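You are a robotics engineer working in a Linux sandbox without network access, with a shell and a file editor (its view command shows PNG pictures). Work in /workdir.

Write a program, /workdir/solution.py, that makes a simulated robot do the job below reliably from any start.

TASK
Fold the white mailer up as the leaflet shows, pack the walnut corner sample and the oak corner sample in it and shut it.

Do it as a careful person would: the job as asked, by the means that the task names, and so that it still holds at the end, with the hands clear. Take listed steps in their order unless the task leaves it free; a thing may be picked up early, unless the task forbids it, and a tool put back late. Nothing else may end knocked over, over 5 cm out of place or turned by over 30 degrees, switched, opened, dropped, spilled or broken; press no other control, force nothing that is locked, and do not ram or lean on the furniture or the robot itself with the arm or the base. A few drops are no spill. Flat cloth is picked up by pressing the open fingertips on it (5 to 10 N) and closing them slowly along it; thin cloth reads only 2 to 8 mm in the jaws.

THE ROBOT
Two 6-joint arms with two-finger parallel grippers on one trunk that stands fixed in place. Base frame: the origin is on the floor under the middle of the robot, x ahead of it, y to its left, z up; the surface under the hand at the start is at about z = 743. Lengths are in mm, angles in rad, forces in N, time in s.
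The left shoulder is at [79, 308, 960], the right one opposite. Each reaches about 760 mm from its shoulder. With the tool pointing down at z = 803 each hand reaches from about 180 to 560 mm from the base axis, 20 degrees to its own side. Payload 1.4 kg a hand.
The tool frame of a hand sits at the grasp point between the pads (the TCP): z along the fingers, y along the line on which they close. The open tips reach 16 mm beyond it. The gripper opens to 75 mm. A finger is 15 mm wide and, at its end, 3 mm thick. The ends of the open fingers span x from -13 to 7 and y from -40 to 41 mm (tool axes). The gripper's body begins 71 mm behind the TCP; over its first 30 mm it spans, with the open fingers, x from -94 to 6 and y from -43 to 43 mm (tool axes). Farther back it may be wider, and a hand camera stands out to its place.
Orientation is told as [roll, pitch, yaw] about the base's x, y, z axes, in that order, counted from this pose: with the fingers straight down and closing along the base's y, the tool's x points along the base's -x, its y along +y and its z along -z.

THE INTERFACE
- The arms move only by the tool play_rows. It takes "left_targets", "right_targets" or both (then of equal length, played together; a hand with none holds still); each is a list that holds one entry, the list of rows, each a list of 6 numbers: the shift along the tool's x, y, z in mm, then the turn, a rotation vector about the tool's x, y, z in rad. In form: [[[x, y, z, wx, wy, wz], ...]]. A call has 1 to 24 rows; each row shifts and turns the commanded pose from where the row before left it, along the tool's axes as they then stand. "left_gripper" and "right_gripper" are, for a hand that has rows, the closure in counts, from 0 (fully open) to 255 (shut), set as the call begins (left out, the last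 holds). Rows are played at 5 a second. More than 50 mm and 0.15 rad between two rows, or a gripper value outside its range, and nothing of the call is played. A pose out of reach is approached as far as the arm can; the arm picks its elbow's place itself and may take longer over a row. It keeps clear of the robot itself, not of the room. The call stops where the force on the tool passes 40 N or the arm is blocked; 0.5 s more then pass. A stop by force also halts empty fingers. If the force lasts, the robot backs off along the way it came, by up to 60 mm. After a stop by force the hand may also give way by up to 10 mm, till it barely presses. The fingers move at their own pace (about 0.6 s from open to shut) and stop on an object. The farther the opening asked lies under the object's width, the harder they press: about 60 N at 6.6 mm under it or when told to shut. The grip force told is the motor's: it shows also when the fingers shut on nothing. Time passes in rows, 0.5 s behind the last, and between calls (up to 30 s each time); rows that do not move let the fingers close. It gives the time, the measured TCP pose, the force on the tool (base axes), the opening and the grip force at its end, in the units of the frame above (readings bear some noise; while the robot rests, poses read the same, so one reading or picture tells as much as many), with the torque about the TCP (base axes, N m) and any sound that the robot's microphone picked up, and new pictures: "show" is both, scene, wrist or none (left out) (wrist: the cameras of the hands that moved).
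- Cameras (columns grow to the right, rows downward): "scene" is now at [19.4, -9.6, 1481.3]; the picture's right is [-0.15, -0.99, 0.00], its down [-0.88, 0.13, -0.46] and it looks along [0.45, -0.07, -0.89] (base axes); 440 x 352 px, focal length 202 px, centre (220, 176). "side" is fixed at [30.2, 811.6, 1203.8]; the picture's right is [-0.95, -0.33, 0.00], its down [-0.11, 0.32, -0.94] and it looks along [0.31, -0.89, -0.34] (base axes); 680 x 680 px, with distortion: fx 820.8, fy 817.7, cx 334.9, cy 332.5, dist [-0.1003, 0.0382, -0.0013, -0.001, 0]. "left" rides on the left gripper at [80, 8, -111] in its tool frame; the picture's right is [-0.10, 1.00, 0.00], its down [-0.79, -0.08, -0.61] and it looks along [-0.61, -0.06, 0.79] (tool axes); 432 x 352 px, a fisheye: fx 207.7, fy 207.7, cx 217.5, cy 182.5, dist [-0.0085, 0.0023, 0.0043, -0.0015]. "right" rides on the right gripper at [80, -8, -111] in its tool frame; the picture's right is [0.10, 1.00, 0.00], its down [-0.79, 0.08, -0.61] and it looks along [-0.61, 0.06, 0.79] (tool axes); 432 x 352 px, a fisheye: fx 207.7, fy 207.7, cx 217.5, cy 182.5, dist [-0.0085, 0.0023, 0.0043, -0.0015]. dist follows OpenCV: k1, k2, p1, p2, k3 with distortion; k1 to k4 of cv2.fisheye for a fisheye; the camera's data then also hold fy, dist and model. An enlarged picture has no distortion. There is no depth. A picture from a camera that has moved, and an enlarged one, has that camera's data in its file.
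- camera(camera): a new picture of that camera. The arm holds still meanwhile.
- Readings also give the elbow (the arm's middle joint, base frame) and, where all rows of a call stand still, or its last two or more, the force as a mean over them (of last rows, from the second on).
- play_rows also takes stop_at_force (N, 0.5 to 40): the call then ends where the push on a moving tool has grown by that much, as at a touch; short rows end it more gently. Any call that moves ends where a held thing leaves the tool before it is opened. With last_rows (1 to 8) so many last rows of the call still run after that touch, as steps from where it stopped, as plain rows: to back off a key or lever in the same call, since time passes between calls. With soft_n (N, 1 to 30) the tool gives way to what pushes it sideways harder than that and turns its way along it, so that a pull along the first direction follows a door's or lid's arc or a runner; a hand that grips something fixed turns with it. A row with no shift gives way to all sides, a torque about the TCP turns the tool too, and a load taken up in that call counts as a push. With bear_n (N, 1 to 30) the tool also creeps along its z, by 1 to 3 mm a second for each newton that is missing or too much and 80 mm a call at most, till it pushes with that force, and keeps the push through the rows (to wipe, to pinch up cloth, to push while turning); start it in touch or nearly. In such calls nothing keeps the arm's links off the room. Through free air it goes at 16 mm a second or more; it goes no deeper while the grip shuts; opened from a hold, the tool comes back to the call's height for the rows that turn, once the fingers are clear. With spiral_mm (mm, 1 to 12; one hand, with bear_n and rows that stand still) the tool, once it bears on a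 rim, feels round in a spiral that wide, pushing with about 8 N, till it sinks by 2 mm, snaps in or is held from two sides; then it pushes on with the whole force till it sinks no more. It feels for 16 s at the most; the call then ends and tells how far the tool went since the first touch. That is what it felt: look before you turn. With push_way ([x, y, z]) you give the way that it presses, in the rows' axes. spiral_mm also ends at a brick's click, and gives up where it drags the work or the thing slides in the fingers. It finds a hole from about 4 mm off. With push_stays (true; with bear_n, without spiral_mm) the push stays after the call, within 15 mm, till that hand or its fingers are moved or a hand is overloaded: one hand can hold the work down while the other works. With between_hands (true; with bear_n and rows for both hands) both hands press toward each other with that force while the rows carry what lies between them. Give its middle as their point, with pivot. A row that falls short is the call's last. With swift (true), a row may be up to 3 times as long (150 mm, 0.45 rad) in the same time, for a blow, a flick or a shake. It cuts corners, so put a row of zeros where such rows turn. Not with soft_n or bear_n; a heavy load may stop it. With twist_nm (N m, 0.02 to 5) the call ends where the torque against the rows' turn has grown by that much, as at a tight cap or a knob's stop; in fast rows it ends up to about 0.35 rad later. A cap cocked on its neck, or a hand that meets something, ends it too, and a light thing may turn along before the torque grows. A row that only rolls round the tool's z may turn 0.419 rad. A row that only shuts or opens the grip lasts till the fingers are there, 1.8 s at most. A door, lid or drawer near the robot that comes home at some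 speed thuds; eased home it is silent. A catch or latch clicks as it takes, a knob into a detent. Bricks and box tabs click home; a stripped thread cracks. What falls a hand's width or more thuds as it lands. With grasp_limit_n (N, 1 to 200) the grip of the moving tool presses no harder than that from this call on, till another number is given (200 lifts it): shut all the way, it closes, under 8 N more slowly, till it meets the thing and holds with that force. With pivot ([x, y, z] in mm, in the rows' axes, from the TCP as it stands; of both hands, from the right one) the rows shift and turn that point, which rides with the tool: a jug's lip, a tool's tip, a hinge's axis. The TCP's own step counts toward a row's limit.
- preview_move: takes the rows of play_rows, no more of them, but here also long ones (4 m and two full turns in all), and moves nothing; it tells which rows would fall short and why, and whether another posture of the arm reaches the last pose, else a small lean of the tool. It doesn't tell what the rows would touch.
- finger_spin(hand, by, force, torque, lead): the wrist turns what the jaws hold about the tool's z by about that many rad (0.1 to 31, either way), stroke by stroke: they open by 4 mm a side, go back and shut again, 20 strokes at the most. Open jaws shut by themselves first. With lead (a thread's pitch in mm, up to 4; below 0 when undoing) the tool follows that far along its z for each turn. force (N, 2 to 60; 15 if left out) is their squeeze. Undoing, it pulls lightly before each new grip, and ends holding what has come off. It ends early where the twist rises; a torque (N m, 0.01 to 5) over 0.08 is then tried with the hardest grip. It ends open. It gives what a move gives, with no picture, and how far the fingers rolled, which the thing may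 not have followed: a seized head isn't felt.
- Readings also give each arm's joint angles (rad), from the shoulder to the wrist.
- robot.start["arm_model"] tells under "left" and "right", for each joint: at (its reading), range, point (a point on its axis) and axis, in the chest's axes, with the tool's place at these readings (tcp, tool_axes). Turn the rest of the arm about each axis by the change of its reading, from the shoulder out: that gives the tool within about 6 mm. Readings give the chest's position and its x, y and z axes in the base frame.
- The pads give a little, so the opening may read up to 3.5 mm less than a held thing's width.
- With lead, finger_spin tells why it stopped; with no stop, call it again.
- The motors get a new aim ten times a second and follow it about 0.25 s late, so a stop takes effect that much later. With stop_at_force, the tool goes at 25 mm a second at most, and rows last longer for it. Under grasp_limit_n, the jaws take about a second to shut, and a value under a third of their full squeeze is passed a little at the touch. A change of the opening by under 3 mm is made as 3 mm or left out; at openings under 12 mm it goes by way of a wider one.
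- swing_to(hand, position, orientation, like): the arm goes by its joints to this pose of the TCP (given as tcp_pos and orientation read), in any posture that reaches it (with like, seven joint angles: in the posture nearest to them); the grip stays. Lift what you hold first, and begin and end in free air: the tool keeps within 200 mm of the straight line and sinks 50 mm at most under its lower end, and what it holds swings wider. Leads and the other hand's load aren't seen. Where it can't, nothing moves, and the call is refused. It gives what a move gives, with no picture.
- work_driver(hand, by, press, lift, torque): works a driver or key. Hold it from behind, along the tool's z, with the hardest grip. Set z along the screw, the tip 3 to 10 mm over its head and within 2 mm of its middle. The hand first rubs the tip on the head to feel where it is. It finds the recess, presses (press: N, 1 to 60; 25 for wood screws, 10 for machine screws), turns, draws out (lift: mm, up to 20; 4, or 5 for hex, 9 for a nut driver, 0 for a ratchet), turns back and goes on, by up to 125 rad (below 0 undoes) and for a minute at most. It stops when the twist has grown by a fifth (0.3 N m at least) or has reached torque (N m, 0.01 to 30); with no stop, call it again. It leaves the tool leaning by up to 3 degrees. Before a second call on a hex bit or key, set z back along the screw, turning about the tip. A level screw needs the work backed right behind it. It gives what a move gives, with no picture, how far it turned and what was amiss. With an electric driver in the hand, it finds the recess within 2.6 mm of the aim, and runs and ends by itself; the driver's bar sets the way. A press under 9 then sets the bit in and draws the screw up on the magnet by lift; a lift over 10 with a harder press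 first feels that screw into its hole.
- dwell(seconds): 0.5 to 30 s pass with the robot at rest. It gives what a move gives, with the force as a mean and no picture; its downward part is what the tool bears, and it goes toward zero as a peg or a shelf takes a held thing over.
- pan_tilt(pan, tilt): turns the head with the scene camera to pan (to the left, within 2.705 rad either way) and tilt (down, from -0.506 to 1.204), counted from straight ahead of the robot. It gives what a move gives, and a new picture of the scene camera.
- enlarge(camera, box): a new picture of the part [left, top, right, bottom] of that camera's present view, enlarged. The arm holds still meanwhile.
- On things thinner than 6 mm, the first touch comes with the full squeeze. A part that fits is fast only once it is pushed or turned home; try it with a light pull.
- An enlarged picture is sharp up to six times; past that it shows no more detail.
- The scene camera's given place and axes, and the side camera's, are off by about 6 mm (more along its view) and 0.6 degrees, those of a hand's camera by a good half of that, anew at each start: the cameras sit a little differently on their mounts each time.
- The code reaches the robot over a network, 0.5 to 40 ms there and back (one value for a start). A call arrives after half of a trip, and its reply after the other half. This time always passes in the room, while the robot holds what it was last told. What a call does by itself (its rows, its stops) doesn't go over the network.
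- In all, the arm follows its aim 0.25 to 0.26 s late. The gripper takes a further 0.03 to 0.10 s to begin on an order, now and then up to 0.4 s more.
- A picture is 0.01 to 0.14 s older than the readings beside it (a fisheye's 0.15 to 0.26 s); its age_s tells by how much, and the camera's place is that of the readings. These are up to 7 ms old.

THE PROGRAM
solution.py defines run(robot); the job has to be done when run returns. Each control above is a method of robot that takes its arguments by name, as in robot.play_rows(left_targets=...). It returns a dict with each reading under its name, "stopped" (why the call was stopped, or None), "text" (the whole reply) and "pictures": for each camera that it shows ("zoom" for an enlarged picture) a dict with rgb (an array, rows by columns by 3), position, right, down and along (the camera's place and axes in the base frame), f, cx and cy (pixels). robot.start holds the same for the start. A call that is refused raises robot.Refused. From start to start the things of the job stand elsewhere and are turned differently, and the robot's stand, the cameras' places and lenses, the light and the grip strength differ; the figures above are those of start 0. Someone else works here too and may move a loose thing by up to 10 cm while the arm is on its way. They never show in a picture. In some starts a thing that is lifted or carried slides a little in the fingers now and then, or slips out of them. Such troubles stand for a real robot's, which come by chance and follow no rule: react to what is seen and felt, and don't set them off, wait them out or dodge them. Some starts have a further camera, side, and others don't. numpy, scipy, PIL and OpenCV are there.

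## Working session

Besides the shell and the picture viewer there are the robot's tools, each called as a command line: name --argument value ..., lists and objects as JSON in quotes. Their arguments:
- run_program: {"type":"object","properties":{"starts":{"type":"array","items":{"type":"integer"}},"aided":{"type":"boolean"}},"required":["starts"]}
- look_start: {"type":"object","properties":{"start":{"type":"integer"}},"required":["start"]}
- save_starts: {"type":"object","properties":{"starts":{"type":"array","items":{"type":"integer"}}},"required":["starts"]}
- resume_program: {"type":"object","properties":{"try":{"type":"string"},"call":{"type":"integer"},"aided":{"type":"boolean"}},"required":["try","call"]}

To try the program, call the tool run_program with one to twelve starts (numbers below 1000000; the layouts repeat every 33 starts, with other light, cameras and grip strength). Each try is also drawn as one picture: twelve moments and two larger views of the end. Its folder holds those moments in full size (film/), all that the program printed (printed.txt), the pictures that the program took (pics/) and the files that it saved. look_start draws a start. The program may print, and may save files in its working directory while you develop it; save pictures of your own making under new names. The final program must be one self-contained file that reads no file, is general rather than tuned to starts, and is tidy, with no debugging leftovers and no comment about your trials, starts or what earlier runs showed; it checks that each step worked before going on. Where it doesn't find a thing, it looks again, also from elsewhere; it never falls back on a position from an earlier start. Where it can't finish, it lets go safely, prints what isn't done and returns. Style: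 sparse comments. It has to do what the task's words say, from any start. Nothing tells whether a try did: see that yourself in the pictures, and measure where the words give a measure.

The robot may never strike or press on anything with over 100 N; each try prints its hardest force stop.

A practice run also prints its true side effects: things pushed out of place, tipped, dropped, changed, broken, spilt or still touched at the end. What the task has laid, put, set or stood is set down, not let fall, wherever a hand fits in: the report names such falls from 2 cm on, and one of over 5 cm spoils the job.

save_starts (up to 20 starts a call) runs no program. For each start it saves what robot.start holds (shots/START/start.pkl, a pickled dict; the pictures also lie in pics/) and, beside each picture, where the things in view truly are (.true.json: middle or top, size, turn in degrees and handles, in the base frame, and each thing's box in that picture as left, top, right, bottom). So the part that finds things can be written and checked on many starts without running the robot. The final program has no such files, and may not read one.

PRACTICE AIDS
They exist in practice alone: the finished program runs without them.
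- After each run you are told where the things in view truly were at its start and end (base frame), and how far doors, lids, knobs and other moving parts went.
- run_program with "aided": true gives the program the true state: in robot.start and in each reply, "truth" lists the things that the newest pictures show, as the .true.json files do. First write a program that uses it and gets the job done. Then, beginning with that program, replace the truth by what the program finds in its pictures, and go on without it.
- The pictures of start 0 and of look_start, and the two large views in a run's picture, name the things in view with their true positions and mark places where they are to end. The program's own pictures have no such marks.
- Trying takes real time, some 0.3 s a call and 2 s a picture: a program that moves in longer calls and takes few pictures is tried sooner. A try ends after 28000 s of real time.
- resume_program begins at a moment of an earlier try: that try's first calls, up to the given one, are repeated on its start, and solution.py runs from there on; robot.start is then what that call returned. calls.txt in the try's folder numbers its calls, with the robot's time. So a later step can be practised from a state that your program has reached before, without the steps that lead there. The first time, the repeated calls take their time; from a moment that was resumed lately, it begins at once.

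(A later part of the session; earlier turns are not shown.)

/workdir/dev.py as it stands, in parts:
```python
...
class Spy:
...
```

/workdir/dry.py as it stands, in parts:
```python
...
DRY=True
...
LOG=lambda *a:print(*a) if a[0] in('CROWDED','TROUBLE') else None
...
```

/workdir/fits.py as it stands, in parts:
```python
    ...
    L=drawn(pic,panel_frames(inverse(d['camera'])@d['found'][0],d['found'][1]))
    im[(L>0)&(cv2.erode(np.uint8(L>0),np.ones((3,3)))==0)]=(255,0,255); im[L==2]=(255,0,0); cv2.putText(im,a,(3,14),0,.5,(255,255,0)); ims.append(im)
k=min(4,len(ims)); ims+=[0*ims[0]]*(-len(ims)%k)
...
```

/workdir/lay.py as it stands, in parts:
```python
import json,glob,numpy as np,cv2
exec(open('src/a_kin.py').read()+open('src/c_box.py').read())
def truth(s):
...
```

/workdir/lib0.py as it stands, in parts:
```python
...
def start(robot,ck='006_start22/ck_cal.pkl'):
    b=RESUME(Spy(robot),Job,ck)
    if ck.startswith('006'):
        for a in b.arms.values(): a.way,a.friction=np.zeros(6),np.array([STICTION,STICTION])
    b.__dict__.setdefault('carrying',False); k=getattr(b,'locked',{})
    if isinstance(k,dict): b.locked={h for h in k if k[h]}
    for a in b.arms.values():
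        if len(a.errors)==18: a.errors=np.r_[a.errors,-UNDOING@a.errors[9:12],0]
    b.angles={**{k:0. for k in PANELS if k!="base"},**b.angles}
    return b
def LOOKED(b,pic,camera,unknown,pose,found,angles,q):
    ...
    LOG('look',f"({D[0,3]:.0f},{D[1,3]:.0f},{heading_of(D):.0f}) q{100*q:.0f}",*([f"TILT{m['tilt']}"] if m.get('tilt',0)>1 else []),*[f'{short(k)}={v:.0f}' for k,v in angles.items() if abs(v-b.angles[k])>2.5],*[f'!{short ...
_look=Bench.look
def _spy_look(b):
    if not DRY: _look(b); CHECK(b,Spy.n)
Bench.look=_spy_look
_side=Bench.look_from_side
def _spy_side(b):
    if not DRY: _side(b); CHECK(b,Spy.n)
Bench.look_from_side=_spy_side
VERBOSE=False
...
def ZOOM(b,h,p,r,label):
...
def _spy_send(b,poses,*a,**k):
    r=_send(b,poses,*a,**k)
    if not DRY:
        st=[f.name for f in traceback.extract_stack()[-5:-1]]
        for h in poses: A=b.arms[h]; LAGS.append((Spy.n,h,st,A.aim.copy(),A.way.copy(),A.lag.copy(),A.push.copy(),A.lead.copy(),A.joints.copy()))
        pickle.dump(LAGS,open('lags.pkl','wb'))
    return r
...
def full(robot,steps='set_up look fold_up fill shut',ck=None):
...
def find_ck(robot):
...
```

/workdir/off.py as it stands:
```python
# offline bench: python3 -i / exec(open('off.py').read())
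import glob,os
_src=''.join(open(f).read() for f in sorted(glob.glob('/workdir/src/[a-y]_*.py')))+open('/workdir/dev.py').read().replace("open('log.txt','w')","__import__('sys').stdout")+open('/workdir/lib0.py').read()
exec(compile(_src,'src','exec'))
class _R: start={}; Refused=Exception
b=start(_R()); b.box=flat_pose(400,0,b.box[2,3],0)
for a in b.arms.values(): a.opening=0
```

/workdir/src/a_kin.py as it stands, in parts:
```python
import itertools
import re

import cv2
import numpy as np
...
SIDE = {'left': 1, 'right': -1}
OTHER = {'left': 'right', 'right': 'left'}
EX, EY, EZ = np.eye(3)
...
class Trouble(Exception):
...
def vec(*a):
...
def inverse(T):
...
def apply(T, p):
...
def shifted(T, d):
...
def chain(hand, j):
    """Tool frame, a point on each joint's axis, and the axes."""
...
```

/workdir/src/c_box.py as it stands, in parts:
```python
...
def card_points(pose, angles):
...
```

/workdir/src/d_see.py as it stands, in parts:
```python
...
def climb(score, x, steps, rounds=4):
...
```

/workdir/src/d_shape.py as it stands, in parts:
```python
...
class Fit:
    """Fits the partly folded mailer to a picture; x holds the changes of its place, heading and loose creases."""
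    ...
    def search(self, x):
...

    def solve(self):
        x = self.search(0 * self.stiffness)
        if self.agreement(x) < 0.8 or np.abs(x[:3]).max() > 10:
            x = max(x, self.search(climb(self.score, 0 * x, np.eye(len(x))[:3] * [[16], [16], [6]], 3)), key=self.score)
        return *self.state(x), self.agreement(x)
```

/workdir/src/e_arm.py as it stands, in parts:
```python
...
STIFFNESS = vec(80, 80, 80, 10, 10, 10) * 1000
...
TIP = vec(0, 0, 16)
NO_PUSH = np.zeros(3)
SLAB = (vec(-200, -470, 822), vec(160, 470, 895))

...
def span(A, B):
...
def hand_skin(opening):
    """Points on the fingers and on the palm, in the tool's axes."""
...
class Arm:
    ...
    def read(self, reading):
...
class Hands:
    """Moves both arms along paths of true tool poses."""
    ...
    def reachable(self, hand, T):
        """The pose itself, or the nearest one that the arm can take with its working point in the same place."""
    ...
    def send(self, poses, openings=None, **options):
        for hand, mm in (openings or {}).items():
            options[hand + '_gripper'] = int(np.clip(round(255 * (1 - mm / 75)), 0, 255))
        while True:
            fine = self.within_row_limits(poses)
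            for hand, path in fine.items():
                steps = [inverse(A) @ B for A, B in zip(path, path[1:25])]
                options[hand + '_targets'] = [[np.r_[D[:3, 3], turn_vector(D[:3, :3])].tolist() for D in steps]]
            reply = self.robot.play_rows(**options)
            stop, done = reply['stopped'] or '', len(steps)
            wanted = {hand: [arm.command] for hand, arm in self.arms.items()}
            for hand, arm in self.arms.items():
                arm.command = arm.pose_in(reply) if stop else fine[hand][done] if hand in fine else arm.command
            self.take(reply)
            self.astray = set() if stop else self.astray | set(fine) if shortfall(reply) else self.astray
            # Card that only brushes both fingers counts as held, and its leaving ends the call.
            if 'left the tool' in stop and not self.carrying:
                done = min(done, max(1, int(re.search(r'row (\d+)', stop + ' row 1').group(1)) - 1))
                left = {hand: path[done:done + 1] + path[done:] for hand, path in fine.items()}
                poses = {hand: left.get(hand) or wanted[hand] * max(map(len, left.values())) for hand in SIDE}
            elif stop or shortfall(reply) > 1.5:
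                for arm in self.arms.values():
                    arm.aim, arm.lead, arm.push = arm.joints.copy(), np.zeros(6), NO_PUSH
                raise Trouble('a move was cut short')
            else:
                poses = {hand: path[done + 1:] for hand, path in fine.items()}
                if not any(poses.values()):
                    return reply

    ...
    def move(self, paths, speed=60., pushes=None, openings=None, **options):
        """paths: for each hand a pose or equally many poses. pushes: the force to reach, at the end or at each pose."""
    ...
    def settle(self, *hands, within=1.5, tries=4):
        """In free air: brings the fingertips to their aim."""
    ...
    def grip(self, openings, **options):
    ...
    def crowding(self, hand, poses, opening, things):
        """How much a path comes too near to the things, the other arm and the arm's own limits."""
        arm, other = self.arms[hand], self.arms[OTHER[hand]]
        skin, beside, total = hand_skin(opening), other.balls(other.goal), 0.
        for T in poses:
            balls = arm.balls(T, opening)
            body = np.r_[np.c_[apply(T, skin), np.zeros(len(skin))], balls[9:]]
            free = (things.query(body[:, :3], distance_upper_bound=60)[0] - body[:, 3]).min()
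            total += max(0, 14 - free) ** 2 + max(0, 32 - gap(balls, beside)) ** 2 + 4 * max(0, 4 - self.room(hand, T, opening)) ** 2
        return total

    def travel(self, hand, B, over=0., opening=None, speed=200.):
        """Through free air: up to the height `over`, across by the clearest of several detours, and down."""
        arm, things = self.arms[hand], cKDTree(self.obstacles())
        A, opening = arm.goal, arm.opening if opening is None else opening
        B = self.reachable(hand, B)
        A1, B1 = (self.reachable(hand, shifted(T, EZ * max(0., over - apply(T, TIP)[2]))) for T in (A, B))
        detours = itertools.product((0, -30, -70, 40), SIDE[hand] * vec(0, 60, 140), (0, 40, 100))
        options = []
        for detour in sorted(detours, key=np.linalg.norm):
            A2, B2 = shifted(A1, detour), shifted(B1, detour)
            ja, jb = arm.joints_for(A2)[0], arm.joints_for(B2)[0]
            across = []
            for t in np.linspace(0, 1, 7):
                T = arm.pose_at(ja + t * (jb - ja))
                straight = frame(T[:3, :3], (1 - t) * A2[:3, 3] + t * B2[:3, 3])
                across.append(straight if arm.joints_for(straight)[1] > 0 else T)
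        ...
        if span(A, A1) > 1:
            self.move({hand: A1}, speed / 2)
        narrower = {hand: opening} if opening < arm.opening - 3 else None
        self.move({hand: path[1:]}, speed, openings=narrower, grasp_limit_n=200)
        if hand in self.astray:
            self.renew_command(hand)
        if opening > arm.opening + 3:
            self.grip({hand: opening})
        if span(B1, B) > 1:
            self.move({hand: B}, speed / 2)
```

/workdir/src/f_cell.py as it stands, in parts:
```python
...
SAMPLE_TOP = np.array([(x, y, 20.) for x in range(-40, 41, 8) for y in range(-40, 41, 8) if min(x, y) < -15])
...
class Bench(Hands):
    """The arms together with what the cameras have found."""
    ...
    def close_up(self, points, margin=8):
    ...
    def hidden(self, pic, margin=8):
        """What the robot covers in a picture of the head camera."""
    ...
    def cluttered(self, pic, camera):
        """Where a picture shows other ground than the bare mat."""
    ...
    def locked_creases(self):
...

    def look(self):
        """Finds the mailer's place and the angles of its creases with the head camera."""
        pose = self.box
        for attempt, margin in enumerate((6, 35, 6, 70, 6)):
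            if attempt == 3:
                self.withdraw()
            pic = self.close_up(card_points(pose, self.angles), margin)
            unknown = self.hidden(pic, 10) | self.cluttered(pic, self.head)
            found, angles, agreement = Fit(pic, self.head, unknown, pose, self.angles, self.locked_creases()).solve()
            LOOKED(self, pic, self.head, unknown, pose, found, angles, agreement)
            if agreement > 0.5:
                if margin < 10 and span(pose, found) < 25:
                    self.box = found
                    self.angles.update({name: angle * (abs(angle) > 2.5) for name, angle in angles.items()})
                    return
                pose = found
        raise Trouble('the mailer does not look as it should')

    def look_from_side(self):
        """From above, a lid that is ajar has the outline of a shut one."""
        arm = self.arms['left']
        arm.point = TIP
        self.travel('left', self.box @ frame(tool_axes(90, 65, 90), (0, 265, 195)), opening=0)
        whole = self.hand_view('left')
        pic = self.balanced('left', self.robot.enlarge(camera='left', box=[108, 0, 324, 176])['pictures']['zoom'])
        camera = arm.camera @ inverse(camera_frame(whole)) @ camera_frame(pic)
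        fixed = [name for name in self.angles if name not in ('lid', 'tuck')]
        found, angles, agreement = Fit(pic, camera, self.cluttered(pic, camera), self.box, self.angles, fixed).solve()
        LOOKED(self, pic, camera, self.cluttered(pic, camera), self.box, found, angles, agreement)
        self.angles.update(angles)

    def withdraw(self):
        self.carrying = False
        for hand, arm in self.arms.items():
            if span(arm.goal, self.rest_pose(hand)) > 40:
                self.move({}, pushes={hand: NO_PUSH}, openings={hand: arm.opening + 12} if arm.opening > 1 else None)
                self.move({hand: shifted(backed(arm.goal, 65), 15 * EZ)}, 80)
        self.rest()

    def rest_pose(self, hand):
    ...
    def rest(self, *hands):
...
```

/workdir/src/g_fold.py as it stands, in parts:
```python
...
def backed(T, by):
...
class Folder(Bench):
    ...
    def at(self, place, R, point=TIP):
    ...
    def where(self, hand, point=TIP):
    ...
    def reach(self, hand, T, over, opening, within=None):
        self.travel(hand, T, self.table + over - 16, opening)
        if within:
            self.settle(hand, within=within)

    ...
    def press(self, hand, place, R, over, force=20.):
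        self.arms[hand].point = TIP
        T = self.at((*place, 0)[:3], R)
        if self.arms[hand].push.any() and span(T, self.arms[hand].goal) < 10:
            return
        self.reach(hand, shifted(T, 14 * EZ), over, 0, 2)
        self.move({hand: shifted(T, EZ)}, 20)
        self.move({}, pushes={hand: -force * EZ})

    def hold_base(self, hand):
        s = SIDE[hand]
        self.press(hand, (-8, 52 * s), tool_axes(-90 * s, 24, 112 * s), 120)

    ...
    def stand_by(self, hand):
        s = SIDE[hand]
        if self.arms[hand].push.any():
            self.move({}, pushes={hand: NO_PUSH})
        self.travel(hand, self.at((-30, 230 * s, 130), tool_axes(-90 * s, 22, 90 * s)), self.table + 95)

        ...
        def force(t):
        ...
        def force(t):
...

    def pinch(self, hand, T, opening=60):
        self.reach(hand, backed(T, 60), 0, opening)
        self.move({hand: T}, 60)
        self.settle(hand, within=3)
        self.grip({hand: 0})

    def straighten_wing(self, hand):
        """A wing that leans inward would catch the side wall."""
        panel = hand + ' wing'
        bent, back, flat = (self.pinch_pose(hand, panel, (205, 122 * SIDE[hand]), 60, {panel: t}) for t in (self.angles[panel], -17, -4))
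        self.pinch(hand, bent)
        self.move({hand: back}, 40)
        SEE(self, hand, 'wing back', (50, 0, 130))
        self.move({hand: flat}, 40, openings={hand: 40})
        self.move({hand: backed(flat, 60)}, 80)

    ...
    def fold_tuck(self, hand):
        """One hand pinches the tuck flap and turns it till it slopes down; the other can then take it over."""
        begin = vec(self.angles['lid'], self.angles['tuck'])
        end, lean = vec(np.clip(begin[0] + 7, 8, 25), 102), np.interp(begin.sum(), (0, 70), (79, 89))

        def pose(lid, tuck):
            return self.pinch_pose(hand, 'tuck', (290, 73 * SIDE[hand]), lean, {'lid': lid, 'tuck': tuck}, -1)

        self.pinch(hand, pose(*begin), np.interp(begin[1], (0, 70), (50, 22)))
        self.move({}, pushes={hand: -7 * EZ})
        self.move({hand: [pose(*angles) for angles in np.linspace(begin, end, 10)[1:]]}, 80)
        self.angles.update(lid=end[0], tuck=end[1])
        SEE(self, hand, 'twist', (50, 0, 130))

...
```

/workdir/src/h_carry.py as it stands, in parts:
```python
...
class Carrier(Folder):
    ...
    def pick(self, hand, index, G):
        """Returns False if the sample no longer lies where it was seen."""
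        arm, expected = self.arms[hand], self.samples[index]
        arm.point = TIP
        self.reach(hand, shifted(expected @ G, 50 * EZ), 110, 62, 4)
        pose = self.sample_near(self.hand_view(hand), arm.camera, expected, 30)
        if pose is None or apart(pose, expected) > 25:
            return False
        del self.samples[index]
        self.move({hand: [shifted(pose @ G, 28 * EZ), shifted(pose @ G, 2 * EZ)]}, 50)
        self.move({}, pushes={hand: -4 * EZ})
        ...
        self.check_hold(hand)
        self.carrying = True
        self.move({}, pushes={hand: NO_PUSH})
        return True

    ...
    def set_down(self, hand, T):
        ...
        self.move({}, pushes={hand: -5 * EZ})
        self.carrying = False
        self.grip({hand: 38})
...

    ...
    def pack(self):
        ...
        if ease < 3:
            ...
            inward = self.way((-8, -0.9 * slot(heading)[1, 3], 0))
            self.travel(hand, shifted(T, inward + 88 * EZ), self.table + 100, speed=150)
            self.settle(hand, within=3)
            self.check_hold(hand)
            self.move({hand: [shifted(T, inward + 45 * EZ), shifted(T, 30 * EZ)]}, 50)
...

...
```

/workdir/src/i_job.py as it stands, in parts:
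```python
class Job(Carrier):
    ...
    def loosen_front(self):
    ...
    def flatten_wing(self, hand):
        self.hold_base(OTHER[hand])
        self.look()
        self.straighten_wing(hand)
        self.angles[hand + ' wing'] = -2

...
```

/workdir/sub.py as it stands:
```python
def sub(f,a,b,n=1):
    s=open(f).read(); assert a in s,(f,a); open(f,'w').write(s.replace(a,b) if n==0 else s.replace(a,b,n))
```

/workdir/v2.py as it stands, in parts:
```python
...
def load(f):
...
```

View /workdir/m.png

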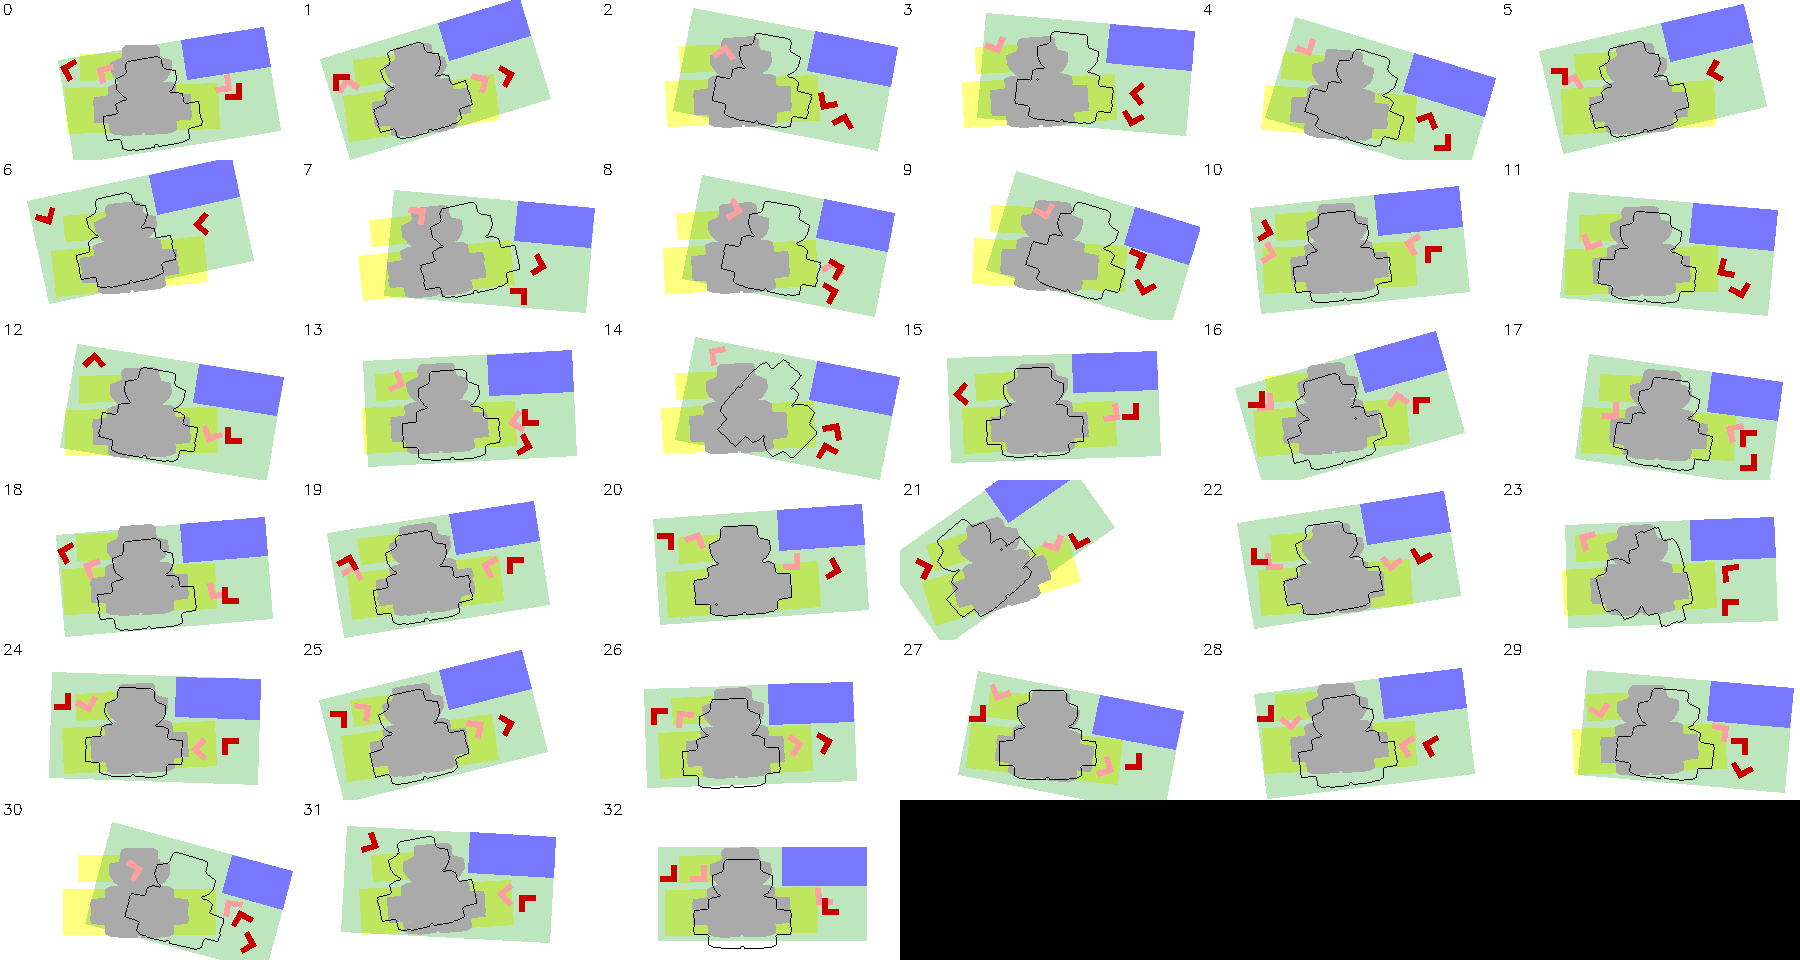

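```bash
cd /workdir && sed -i 's/ims.append(im)/ims.append(cv2.resize(im,(440,352),interpolation=cv2.INTER_AREA))/' fits.py; python3 fits.py 111_12:600 111_12:660 111_9:664 111_9:667 111_13:696 111_13:699 111_11:449 111_15:214
```

```text
(no output)
```

View /workdir/m.png

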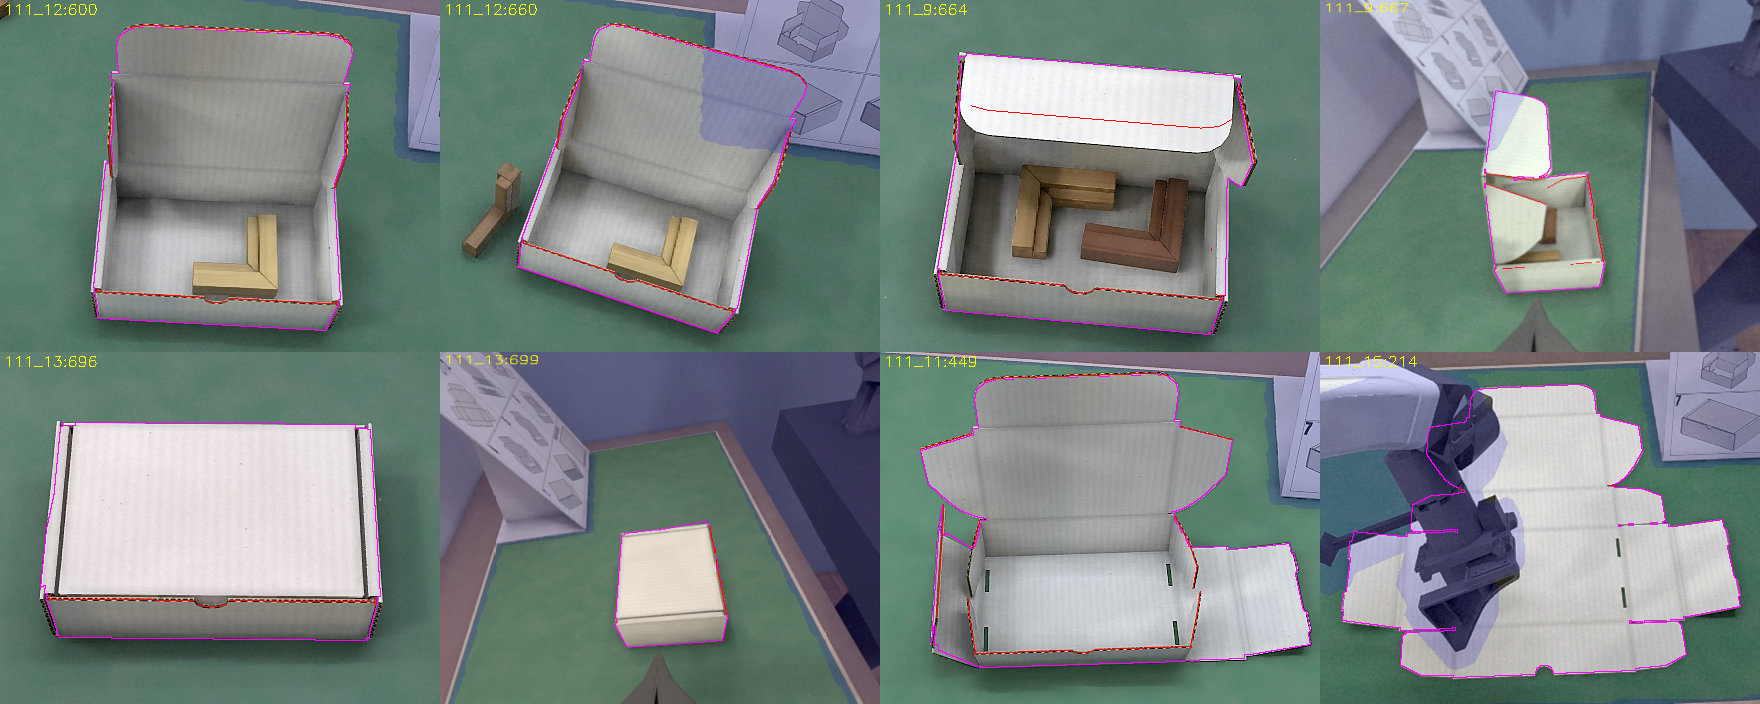

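```bash
cd /workdir && grep -B2 "passed its limit" runs/111*/log.txt | cut -c1-150; cat > forces.py <<'E'
exec(open('off.py').read())
import collections
D=collections.defaultdict(list)
def wrench(h,j,lag):
    T,p,a=chain(h,j); J=np.r_[np.cross(a,T[:3,3]-p).T,a.T]; return np.linalg.solve(J.T,STIFFNESS*lag)[:3]
for f in sorted(glob.glob('runs/*/lags.pkl')):
    if re.search(sys.argv[1],f):
        for n,h,st,aim,way,lag,push,lead,j,*_ in pickle.load(open(f,'rb')):
            k=[s for s in st if s not in('move','stroke','grip','<lambda>','until','settle')][-2:]
            D[' '.join(k)+' '+h[0]].append((np.linalg.norm(wrench(h,j,lag)),np.linalg.norm(wrench(h,aim,lead)+push),np.linalg.norm(push),f[5:-9],n))
for k,v in sorted(D.items(),key=lambda kv:-max(kv[1])[0])[:14]:
    v.sort(reverse=True); print(k,len(v),*[f'{a:.0f}/{b:.0f}/{c:.0f}' for a,b,c,*_ in v[:6]],v[0][3:])
E
python3 forces.py '108|109|111'
```

```text
runs/111_start11/log.txt-[427] look (1,0,0) q94 front=80 back=78 Louter=34 Linner=21 Rbe=89 !Rfe=96
runs/111_start11/log.txt-[432] look (1,-2,-1) q91 TILT2 Lfe=79 Lbe=80 Louter=87 Linner=17 Rinner=20 !Rfe=116 !Rbe=113 !Lfe=89 !Lbe=89
runs/111_start11/log.txt:[442] STOPPED stopped in row 3 (left hand): the force on the tool passed its limit a [2.2, 1.0, 7.0] [-0.5, -1.2, 1.9]
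--
runs/111_start13/log.txt-[330] look (0,-0,0) q94
runs/111_start13/log.txt-[336] RELAXED left [-6.  3.  0.] ['<lambda>', 'flatten_wing', 'straighten_wing', 'move']
runs/111_start13/log.txt:[338] STOPPED stopped in row 2 (right hand): the force on the tool passed its limit  [-3.4, 0.0, -1.1] [-0.3, 0.5, 0.5]
--
runs/111_start9/log.txt-[200] STAGE loosen the front wall
runs/111_start9/log.txt-[211] pry [-2.5  7.6 -5.4] 65.0 7.0
runs/111_start9/log.txt:[212] STOPPED stopped in row 11 (left hand): the force on the tool passed its limit  [3.8, -2.8, 2.0] [0.4, 0.2, 1.1]
--
runs/111_start9/log.txt-[300] look (0,-0,0) q95
runs/111_start9/log.txt-[306] RELAXED left [-8.  3.  1.] ['<lambda>', 'flatten_wing', 'straighten_wing', 'move']
runs/111_start9/log.txt:[308] STOPPED stopped in row 2 (right hand): the force on the tool passed its limit  [-5.8, -0.3, -1.3] [-0.2, 0.1, 2.0]
fold_tuck pinch l 34 1218/118/0 1124/118/0 227/118/0 90/15/0 81/15/0 76/15/0 ('108_start2', 720)
close_lid fold_tuck l 16 901/118/7 63/16/7 26/14/7 22/16/7 21/11/7 20/12/7 ('108_start2', 723)
take_over reach r 29 483/118/0 189/95/0 165/81/0 140/196/0 99/78/0 94/96/0 ('108_start6', 760)
rest travel l 126 457/13/0 38/13/0 29/9/0 29/9/0 27/11/0 26/12/0 ('108_start6', 618)
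fold_up withdraw l 18 380/23/0 282/22/0 47/22/0 30/28/0 26/6/0 17/10/0 ('108_start6', 614)
shift_sample pick r 48 360/72/4 157/72/4 141/72/0 86/8/0 83/7/0 81/10/4 ('111_start9', 66)
pry_wing end_pry l 24 356/45/0 317/9/0 313/57/0 221/68/20 200/10/0 197/45/20 ('111_start13', 244)
shift_sample travel r 36 354/20/0 124/13/0 122/13/0 58/11/0 32/17/0 29/17/0 ('111_start9', 69)
raise_back fold_back l 33 330/43/0 244/105/0 239/99/0 116/56/0 100/34/0 96/47/0 ('111_start9', 290)
reach travel l 427 306/88/0 298/45/0 284/45/0 255/93/0 246/113/0 202/80/0 ('111_start9', 268)
slip_under_lid reach l 17 296/88/0 211/80/0 124/221/0 114/57/0 100/69/0 83/32/0 ('111_start9', 269)
fill withdraw r 22 287/7/0 234/0/0 11/12/0 11/12/0 10/12/0 10/12/0 ('108_start6', 685)
turn_wing free_flap l 50 240/5/0 240/7/0 230/5/0 206/5/0 70/13/0 51/34/0 ('108_start2', 647)
pick reach r 64 238/11/0 101/5/0 96/14/0 94/363/0 87/342/0 86/6/0 ('111_start9', 59)
```

```bash
cd /workdir && python3 - <<'E'
from sub import sub
# load points instead of the flag
sub('src/e_arm.py',"NO_PUSH = np.zeros(3)\n","NO_PUSH, NO_LOAD = np.zeros(3), np.zeros((0, 3))\n")
sub('src/e_arm.py',"self.carrying = False","self.load = NO_LOAD")
sub('src/e_arm.py',"not self.carrying","not len(self.load)")
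sub('src/e_arm.py',"skin, beside, total = hand_skin(opening),","skin, beside, total = np.r_[hand_skin(opening), self.load],")
sub('src/f_cell.py',"self.carrying = False","self.load = NO_LOAD")
sub('src/h_carry.py',"self.carrying = False","self.load = NO_LOAD")
sub('src/h_carry.py',"self.carrying = True","self.load = apply(inverse(G), SAMPLE_TOP - 10 * EZ)")
sub('lib0.py',"b.__dict__.setdefault('carrying',False);","b.load=NO_LOAD; b.__dict__.setdefault('home',b.box if b.angles['right inner'] else None) if 'right inner' in b.angles else setattr(b,'home',None);")
sub('src/e_arm.py',"opening=None, speed=200.):","opening=None, speed=200., check=None):")
sub('src/e_arm.py',"""        if span(B1, B) > 1:
""","""        if check:
            check()
        if span(B1, B) > 1:
""")
sub('src/g_fold.py',"self.table + over - 16, opening)","self.table + over - 16, opening, check=self.check_place)")
sub('src/f_cell.py',"""            pic = self.close_up(card_points(pose, self.angles), margin)
            unknown = self.hidden(pic, 10) | self.cluttered(pic, self.head)
            found, angles, agreement = Fit(pic, self.head, unknown, pose, self.angles, self.locked_creases()).solve()
            LOOKED(self, pic, self.head, unknown, pose, found, angles, agreement)
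""","""            found, angles, agreement = self.head_fit(pose, margin, self.locked_creases()).solve()
""")
sub('src/f_cell.py',"""    def look(self):
""","""    def head_fit(self, pose, margin, fixed):
        pic = self.close_up(card_points(pose, self.angles), margin)
        return Fit(pic, self.head, self.hidden(pic, 10) | self.cluttered(pic, self.head), pose, self.angles, fixed)

    def check_place(self):
        \"\"\"While no hand holds it, someone else may move the mailer.\"\"\"
        if not any(arm.push.any() for arm in self.arms.values()):
            fit = self.head_fit(self.box, 15, self.angles)
            shift = fit.shift()
            if np.abs(shift).max() > 10 and fit.agreement(shift) > fit.agreement(0 * shift) + 0.2:
                LOG('MOVED', shift, fit.agreement(shift), fit.agreement(0 * shift))
                raise Trouble('the mailer was moved')

    def look(self):
""")
sub('src/f_cell.py',"""        found, angles, agreement = Fit(pic, camera, self.cluttered(pic, camera), self.box, self.angles, fixed).solve()
        LOOKED(self, pic, camera, self.cluttered(pic, camera), self.box, found, angles, agreement)
        self.angles.update(angles)
""","""        self.angles.update(Fit(pic, camera, self.cluttered(pic, camera), self.box, self.angles, fixed).solve()[1])
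""")
sub('src/d_shape.py',"""    def solve(self):
""","""    def shift(self):
        return climb(self.score, 0 * self.stiffness, np.eye(len(self.stiffness))[:3] * [[16], [16], [6]], 3)

    def solve(self):
""")
sub('src/d_shape.py',"self.search(climb(self.score, 0 * x, np.eye(len(x))[:3] * [[16], [16], [6]], 3))","self.search(self.shift())")
sub('src/f_cell.py',"""                self.move({}, pushes={hand: NO_PUSH}, openings={hand: arm.opening + 12} if arm.opening > 1 else None)
                self.move({hand: shifted(backed(arm.goal, 65), 15 * EZ)}, 80)
        self.rest()
""","""                with suppress(Trouble):
                    self.move({}, pushes={hand: NO_PUSH}, openings={hand: arm.opening + 12} if arm.opening > 1 else None)
                    self.move({hand: shifted(backed(arm.goal, 65), 15 * EZ)}, 80)
        for hand in 3 * list(SIDE):
            with suppress(Trouble):
                self.rest(hand)
""")
sub('src/a_kin.py',"import re\n","import re\nfrom contextlib import suppress\n")
# gentler pinch on the wing
sub('src/g_fold.py',"def pinch(self, hand, T, opening=60):","def pinch(self, hand, T, opening, force):")
sub('src/g_fold.py',"""        self.settle(hand, within=3)
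        self.grip({hand: 0})""","""        self.settle(hand, within=3)
        self.grip({hand: 0}, grasp_limit_n=force)""")
sub('src/g_fold.py',"self.pinch(hand, bent)","self.pinch(hand, bent, 60, 6)")
sub('src/g_fold.py',"(0, 70), (50, 22)))","(0, 70), (50, 22)), 200)")
sub('src/g_fold.py',"def hold_base(self, hand):","def hold_base(self, hand, force=20.):")
sub('src/g_fold.py',"112 * s), 120)","112 * s), 120, force)")
sub('src/i_job.py',"""        self.hold_base(OTHER[hand])
        self.look()
        self.straighten_wing""","""        self.hold_base(OTHER[hand], 14)
        self.look()
        self.straighten_wing""")
sub('src/g_fold.py',"""        if self.arms[hand].push.any() and span(T, self.arms[hand].goal) < 10:
            return
        self.reach(hand, shifted(T, 14 * EZ), over, 0, 2)
        self.move({hand: shifted(T, EZ)}, 20)
""","""        if not self.arms[hand].push.any() or span(T, self.arms[hand].goal) > 10:
            self.reach(hand, shifted(T, 14 * EZ), over, 0, 2)
            self.move({hand: shifted(T, EZ)}, 20)
""")
sub('src/e_arm.py',"""        B = self.reachable(hand, B)
""","""        B = self.reachable(hand, B)
        if arm.push.any():
            self.move({}, pushes={hand: NO_PUSH})
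""")
sub('src/g_fold.py',"""        if self.arms[hand].push.any():
            self.move({}, pushes={hand: NO_PUSH})
        self.travel(hand, self.at((-30""","""        self.travel(hand, self.at((-30""")
sub('src/h_carry.py',"self.table + 100, speed=150)\n            self.settle","self.table + 100, speed=150, check=self.check_place)\n            self.settle")
sub('lib0.py',"A.joints.copy()))","A.joints.copy(),A.force.copy(),A.opening))")
s=open('lib0.py').read()
s=s.replace("_look=Bench.look\n","""_init,_solve=Fit.__init__,Fit.solve
def _spy_init(f,pic,camera,unknown,*a): f.args=(pic,camera,unknown); _init(f,pic,camera,unknown,*a)
def _spy_solve(f):
    r=_solve(f)
    if hasattr(Spy,'b'): LOOKED(Spy.b,*f.args,f.pose,*r)
    return r
Fit.__init__,Fit.solve=_spy_init,_spy_solve
_check=Bench.check_place
Bench.check_place=lambda b:DRY or _check(b)
_look=Bench.look
""").replace("    if not DRY: _look(b)","    Spy.b=b\n    if not DRY: _look(b)").replace("    if not DRY: _side(b)","    Spy.b=b\n    if not DRY: _side(b)")
open('lib0.py','w').write(s)
E
cat > e.py <<'E'
def run(robot):
    if DRY: return full(robot,'fold_up shut','006_start22/ck_cal.pkl')
    b=start(robot,find_ck(robot)); s0=Hands.send
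    def send(b,*a,**k):
        r=s0(b,*a,**k); st=[f.name for f in traceback.extract_stack()[-4:-1]]
        if 'pry' in st[1:]: A=b.arms[L]; LOG('P',b.where(L,vec(6,A.opening/2,16)),b.where(L,vec(6,-A.opening/2,16)),A.opening,A.force,Spy.truth['white mailer']['centre']); ZOOM(b,L,(-100,50,0),65,'')
        return r
    Hands.send=send; b.loosen_front(); b.look()
E
./go.sh; grep look runs/111_start15/log.txt | tail -6
```

```text
CMD slab 21 left ['run:2311', 'full:2295', 'fold_up:2071', 'until:1897', 'lock_left:2028', 'roll_side:1485']
TIGHT ['close_lid:2077', 'fold_tuck:1578', 'pinch:1403'] left relax [-2. -4.  1.] gap 331 [ 68.  73. 223.]
TIGHT ['until:1897', 'close_lid:2077', 'fold_tuck:1580'] left relax [-2.  3.  0.] gap 329 [ 21.  73. 181.]
dry ok
[213] look (-1,0,0) q94 front=2 Linner=16
[228] look (-1,0,0) q95 front=2
[243] look (0,0,-0) q95 front=3
[258] look (-1,0,0) q95 front=2
[271] look (-0,0,0) q95 front=3
[285] look (0,0,0) q95 front=2
```

resume_program --try "111_start15" --call 198 --aided true

```text
start 15: the program ran to its end; ended at 377 s after 28 calls; force stops 0; side effects: none; picture: runs/112_start15/film.png
truly, at the start (base frame, mm): white mailer middle [369.0, 23.0, 748.0], turned -88.0 degrees; walnut corner sample middle [553.0, 374.0, 757.0], turned -133.0 degrees; white mailer inside top [373.0, 23.0, 750.0], turned -88.0 degrees; oak corner sample middle [460.0, -357.0, 757.0], turned 8.0 degrees; white mailer left outer wall middle [363.0, 163.0, 748.0], turned to 0.0 degrees (shut 90.0, open 0.0); white mailer left front ear middle [267.0, 154.0, 748.0], turned to -0.0 degrees (shut 90.0, open 0.0); white mailer left wall top middle [362.0, 198.0, 748.0], turned to -0.0 degrees (shut 90.0, open 0.0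); white mailer left inner wall middle [360.0, 232.0, 748.0], turned to -0.0 degrees (shut 90.0, open 0.0); white mailer left back ear middle [460.0, 162.0, 748.0], turned to 0.0 degrees (shut 90.0, open 0.0); white mailer front wall middle [271.0, 19.0, 748.0], turned to 0.0 degrees (shut 90.0, open 0.0); white mailer back wall middle [467.0, 27.0, 748.0], turned to 0.0 degrees (shut 90.0, open 0.0); white mailer left lid wing middle [560.0, 152.0, 748.0], turned to 0.0 degrees (shut 90.0, open 0.0); white mailer right inner wall middle [377.0, -186.0, 748.0], turned to -0.0 degrees (shut 90.0, open 0.0); white mailer right front ear middle [278.0, -116.0, 748.0], turned to -0.0 degrees (shut 90.0, open 0.0); white mailer lid middle [563.0, 31.0, 748.0], turned to -0.0 degrees (shut 90.0, open 0.0); white mailer right outer wall middle [375.0, -117.0, 748.0], turned to 0.0 degrees (shut 90.0, open 0.0)
truly, at the end (base frame, mm): white mailer middle [388.0, 7.0, 749.0], turned -88.0 degrees; walnut corner sample middle [553.0, 374.0, 757.0], turned -133.0 degrees; white mailer inside top [392.0, 7.0, 750.0], turned -88.0 degrees; oak corner sample middle [460.0, -452.0, 757.0], turned 0.0 degrees; white mailer left front ear middle [286.0, 138.0, 749.0], turned to 0.0 degrees (shut 90.0, open 0.0); white mailer front wall middle [290.0, 3.0, 748.0], turned to 0.0 degrees (shut 90.0, open 0.0); white mailer left outer wall middle [383.0, 146.0, 749.0], turned to 0.0 degrees (shut 90.0, open 0.0); white mailer left wall top middle [382.0, 181.0, 749.0], turned to -0.4 degrees (shut 90.0, open 0.0); white mailer left inner wall middle [380.0, 214.0, 757.0], turned to 16.9 degrees (shut 90.0, open 0.0); white mailer left back ear middle [480.0, 145.0, 749.0], turned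 to 0.2 degrees (shut 90.0, open 0.0); white mailer back wall middle [486.0, 10.0, 749.0], turned to -0.0 degrees (shut 90.0, open 0.0); white mailer right front ear middle [296.0, -132.0, 749.0], turned to 0.0 degrees (shut 90.0, open 0.0); white mailer right outer wall middle [393.0, -133.0, 749.0], turned to 0.0 degrees (shut 90.0, open 0.0); packing work board middle [488.0, -72.0, 742.0], turned -88.0 degrees; white mailer right wall top middle [395.0, -168.0, 749.0], turned to -0.4 degrees (shut 90.0, open 0.0); white mailer left lid wing middle [579.0, 134.0, 753.0], turned to 11.6 degrees (shut 90.0, open 0.0)
truly, parts that move: white mailer left outer wall turns from 90 (shut) to 0 (open) degrees: 0 at the start, -0.1 to 0.1 on the way, 0 at the end; white mailer left front ear turns from 90 (shut) to 0 (open) degrees: -0 at the start, -0 to -0 on the way, 0 at the end; white mailer left wall top turns from 90 (shut) to 0 (open) degrees: -0 at the start, -0.4 to 1 on the way, -0.4 at the end; white mailer left inner wall turns from 90 (shut) to 0 (open) degrees: -0 at the start, -0 to 43.3 on the way, 16.9 at the end; white mailer left back ear turns from 90 (shut) to 0 (open) degrees: 0 at the start, 0 to 0.2 on the way, 0.2 at the end; white mailer front wall turns from 90 (shut) to 0 (open) degrees: 0 at the start, 0 to 0 on the way, 0 at the end; white mailer back wall turns from 90 (shut) to 0 (open) degrees: 0 at the start, -0.1 to 0 on the way, -0 at the end; white mailer left lid wing turns from 90 (shut) to 0 (open) degrees: 0 at the start, 0 to 33.9 on the way, 11.6 at the end
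```

```bash
cd /workdir && cat e.py && cat runs/112_start15/log.txt | tail -40 && ls runs/112_start15 && wc src/*.py
```

```text
def run(robot):
    if DRY: return full(robot,'fold_up shut','006_start22/ck_cal.pkl')
    b=start(robot,find_ck(robot)); s0=Hands.send
    def send(b,*a,**k):
        r=s0(b,*a,**k); st=[f.name for f in traceback.extract_stack()[-4:-1]]
        if 'pry' in st[1:]: A=b.arms[L]; LOG('P',b.where(L,vec(6,A.opening/2,16)),b.where(L,vec(6,-A.opening/2,16)),A.opening,A.force,Spy.truth['white mailer']['centre']); ZOOM(b,L,(-100,50,0),65,'')
        return r
    Hands.send=send; b.loosen_front(); b.look()
[0] FROM /workdir/runs/111_start15 198
[205] P [-60.6  51.5  -0.1] [-135.6   51.3   -3.8] 75.1 [0.5 0.1 3.3] [389.0, 6.0, 749.0]
[208] P [-62.9  49.1  -1.9] [-137.7   49.    -4.8] 74.8 [ 0.6 -0.6 11.3] [389.0, 6.0, 749.0]
[211] P [-72.   50.3  -3.5] [-136.    50.2   -4.9] 64.0 [-0.5 -0.1 11.3] [389.0, 6.0, 749.0]
[214] P [-78.6  52.5  -7.7] [-142.6   52.6   -7.6] 64.0 [-3.4 -1.4 21.4] [389.0, 6.0, 748.0]
[217] P [-79.5  52.   -7.6] [-138.6   52.    -7.7] 59.1 [-2.7 -1.2 22.1] [389.0, 6.0, 748.0]
[219] pry [-11.4   2.   -6.2] 59.1 8.3
[220] P [-79.5  51.7  -3.3] [-108.4   51.5   13.8] 33.5 [ 0.4 -0.7 18.5] [388.0, 7.0, 749.0]
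[222] tilted 33.5
[226] look (-1,0,0) q94 front=2
calls.txt
ck_226.pkl
film
film.png
fit_0226.pkl
lags.pkl
log.txt
pics
printed.txt
snap_0207.jpg
snap_0210.jpg
snap_0213.jpg
snap_0216.jpg
snap_0219.jpg
snap_0222.jpg
solution.py
   121    529   3520 src/a_kin.py
    41    232   1640 src/b_cam.py
    99    554   4335 src/c_box.py
   173   1043   7776 src/d_see.py
   122    874   6817 src/d_shape.py
   390   2412  19460 src/e_arm.py
   264   1631  14400 src/f_cell.py
   429   2653  21682 src/g_fold.py
   248   1717  14135 src/h_carry.py
   203    656   7767 src/i_job.py
  2090  12301 101532 total
```

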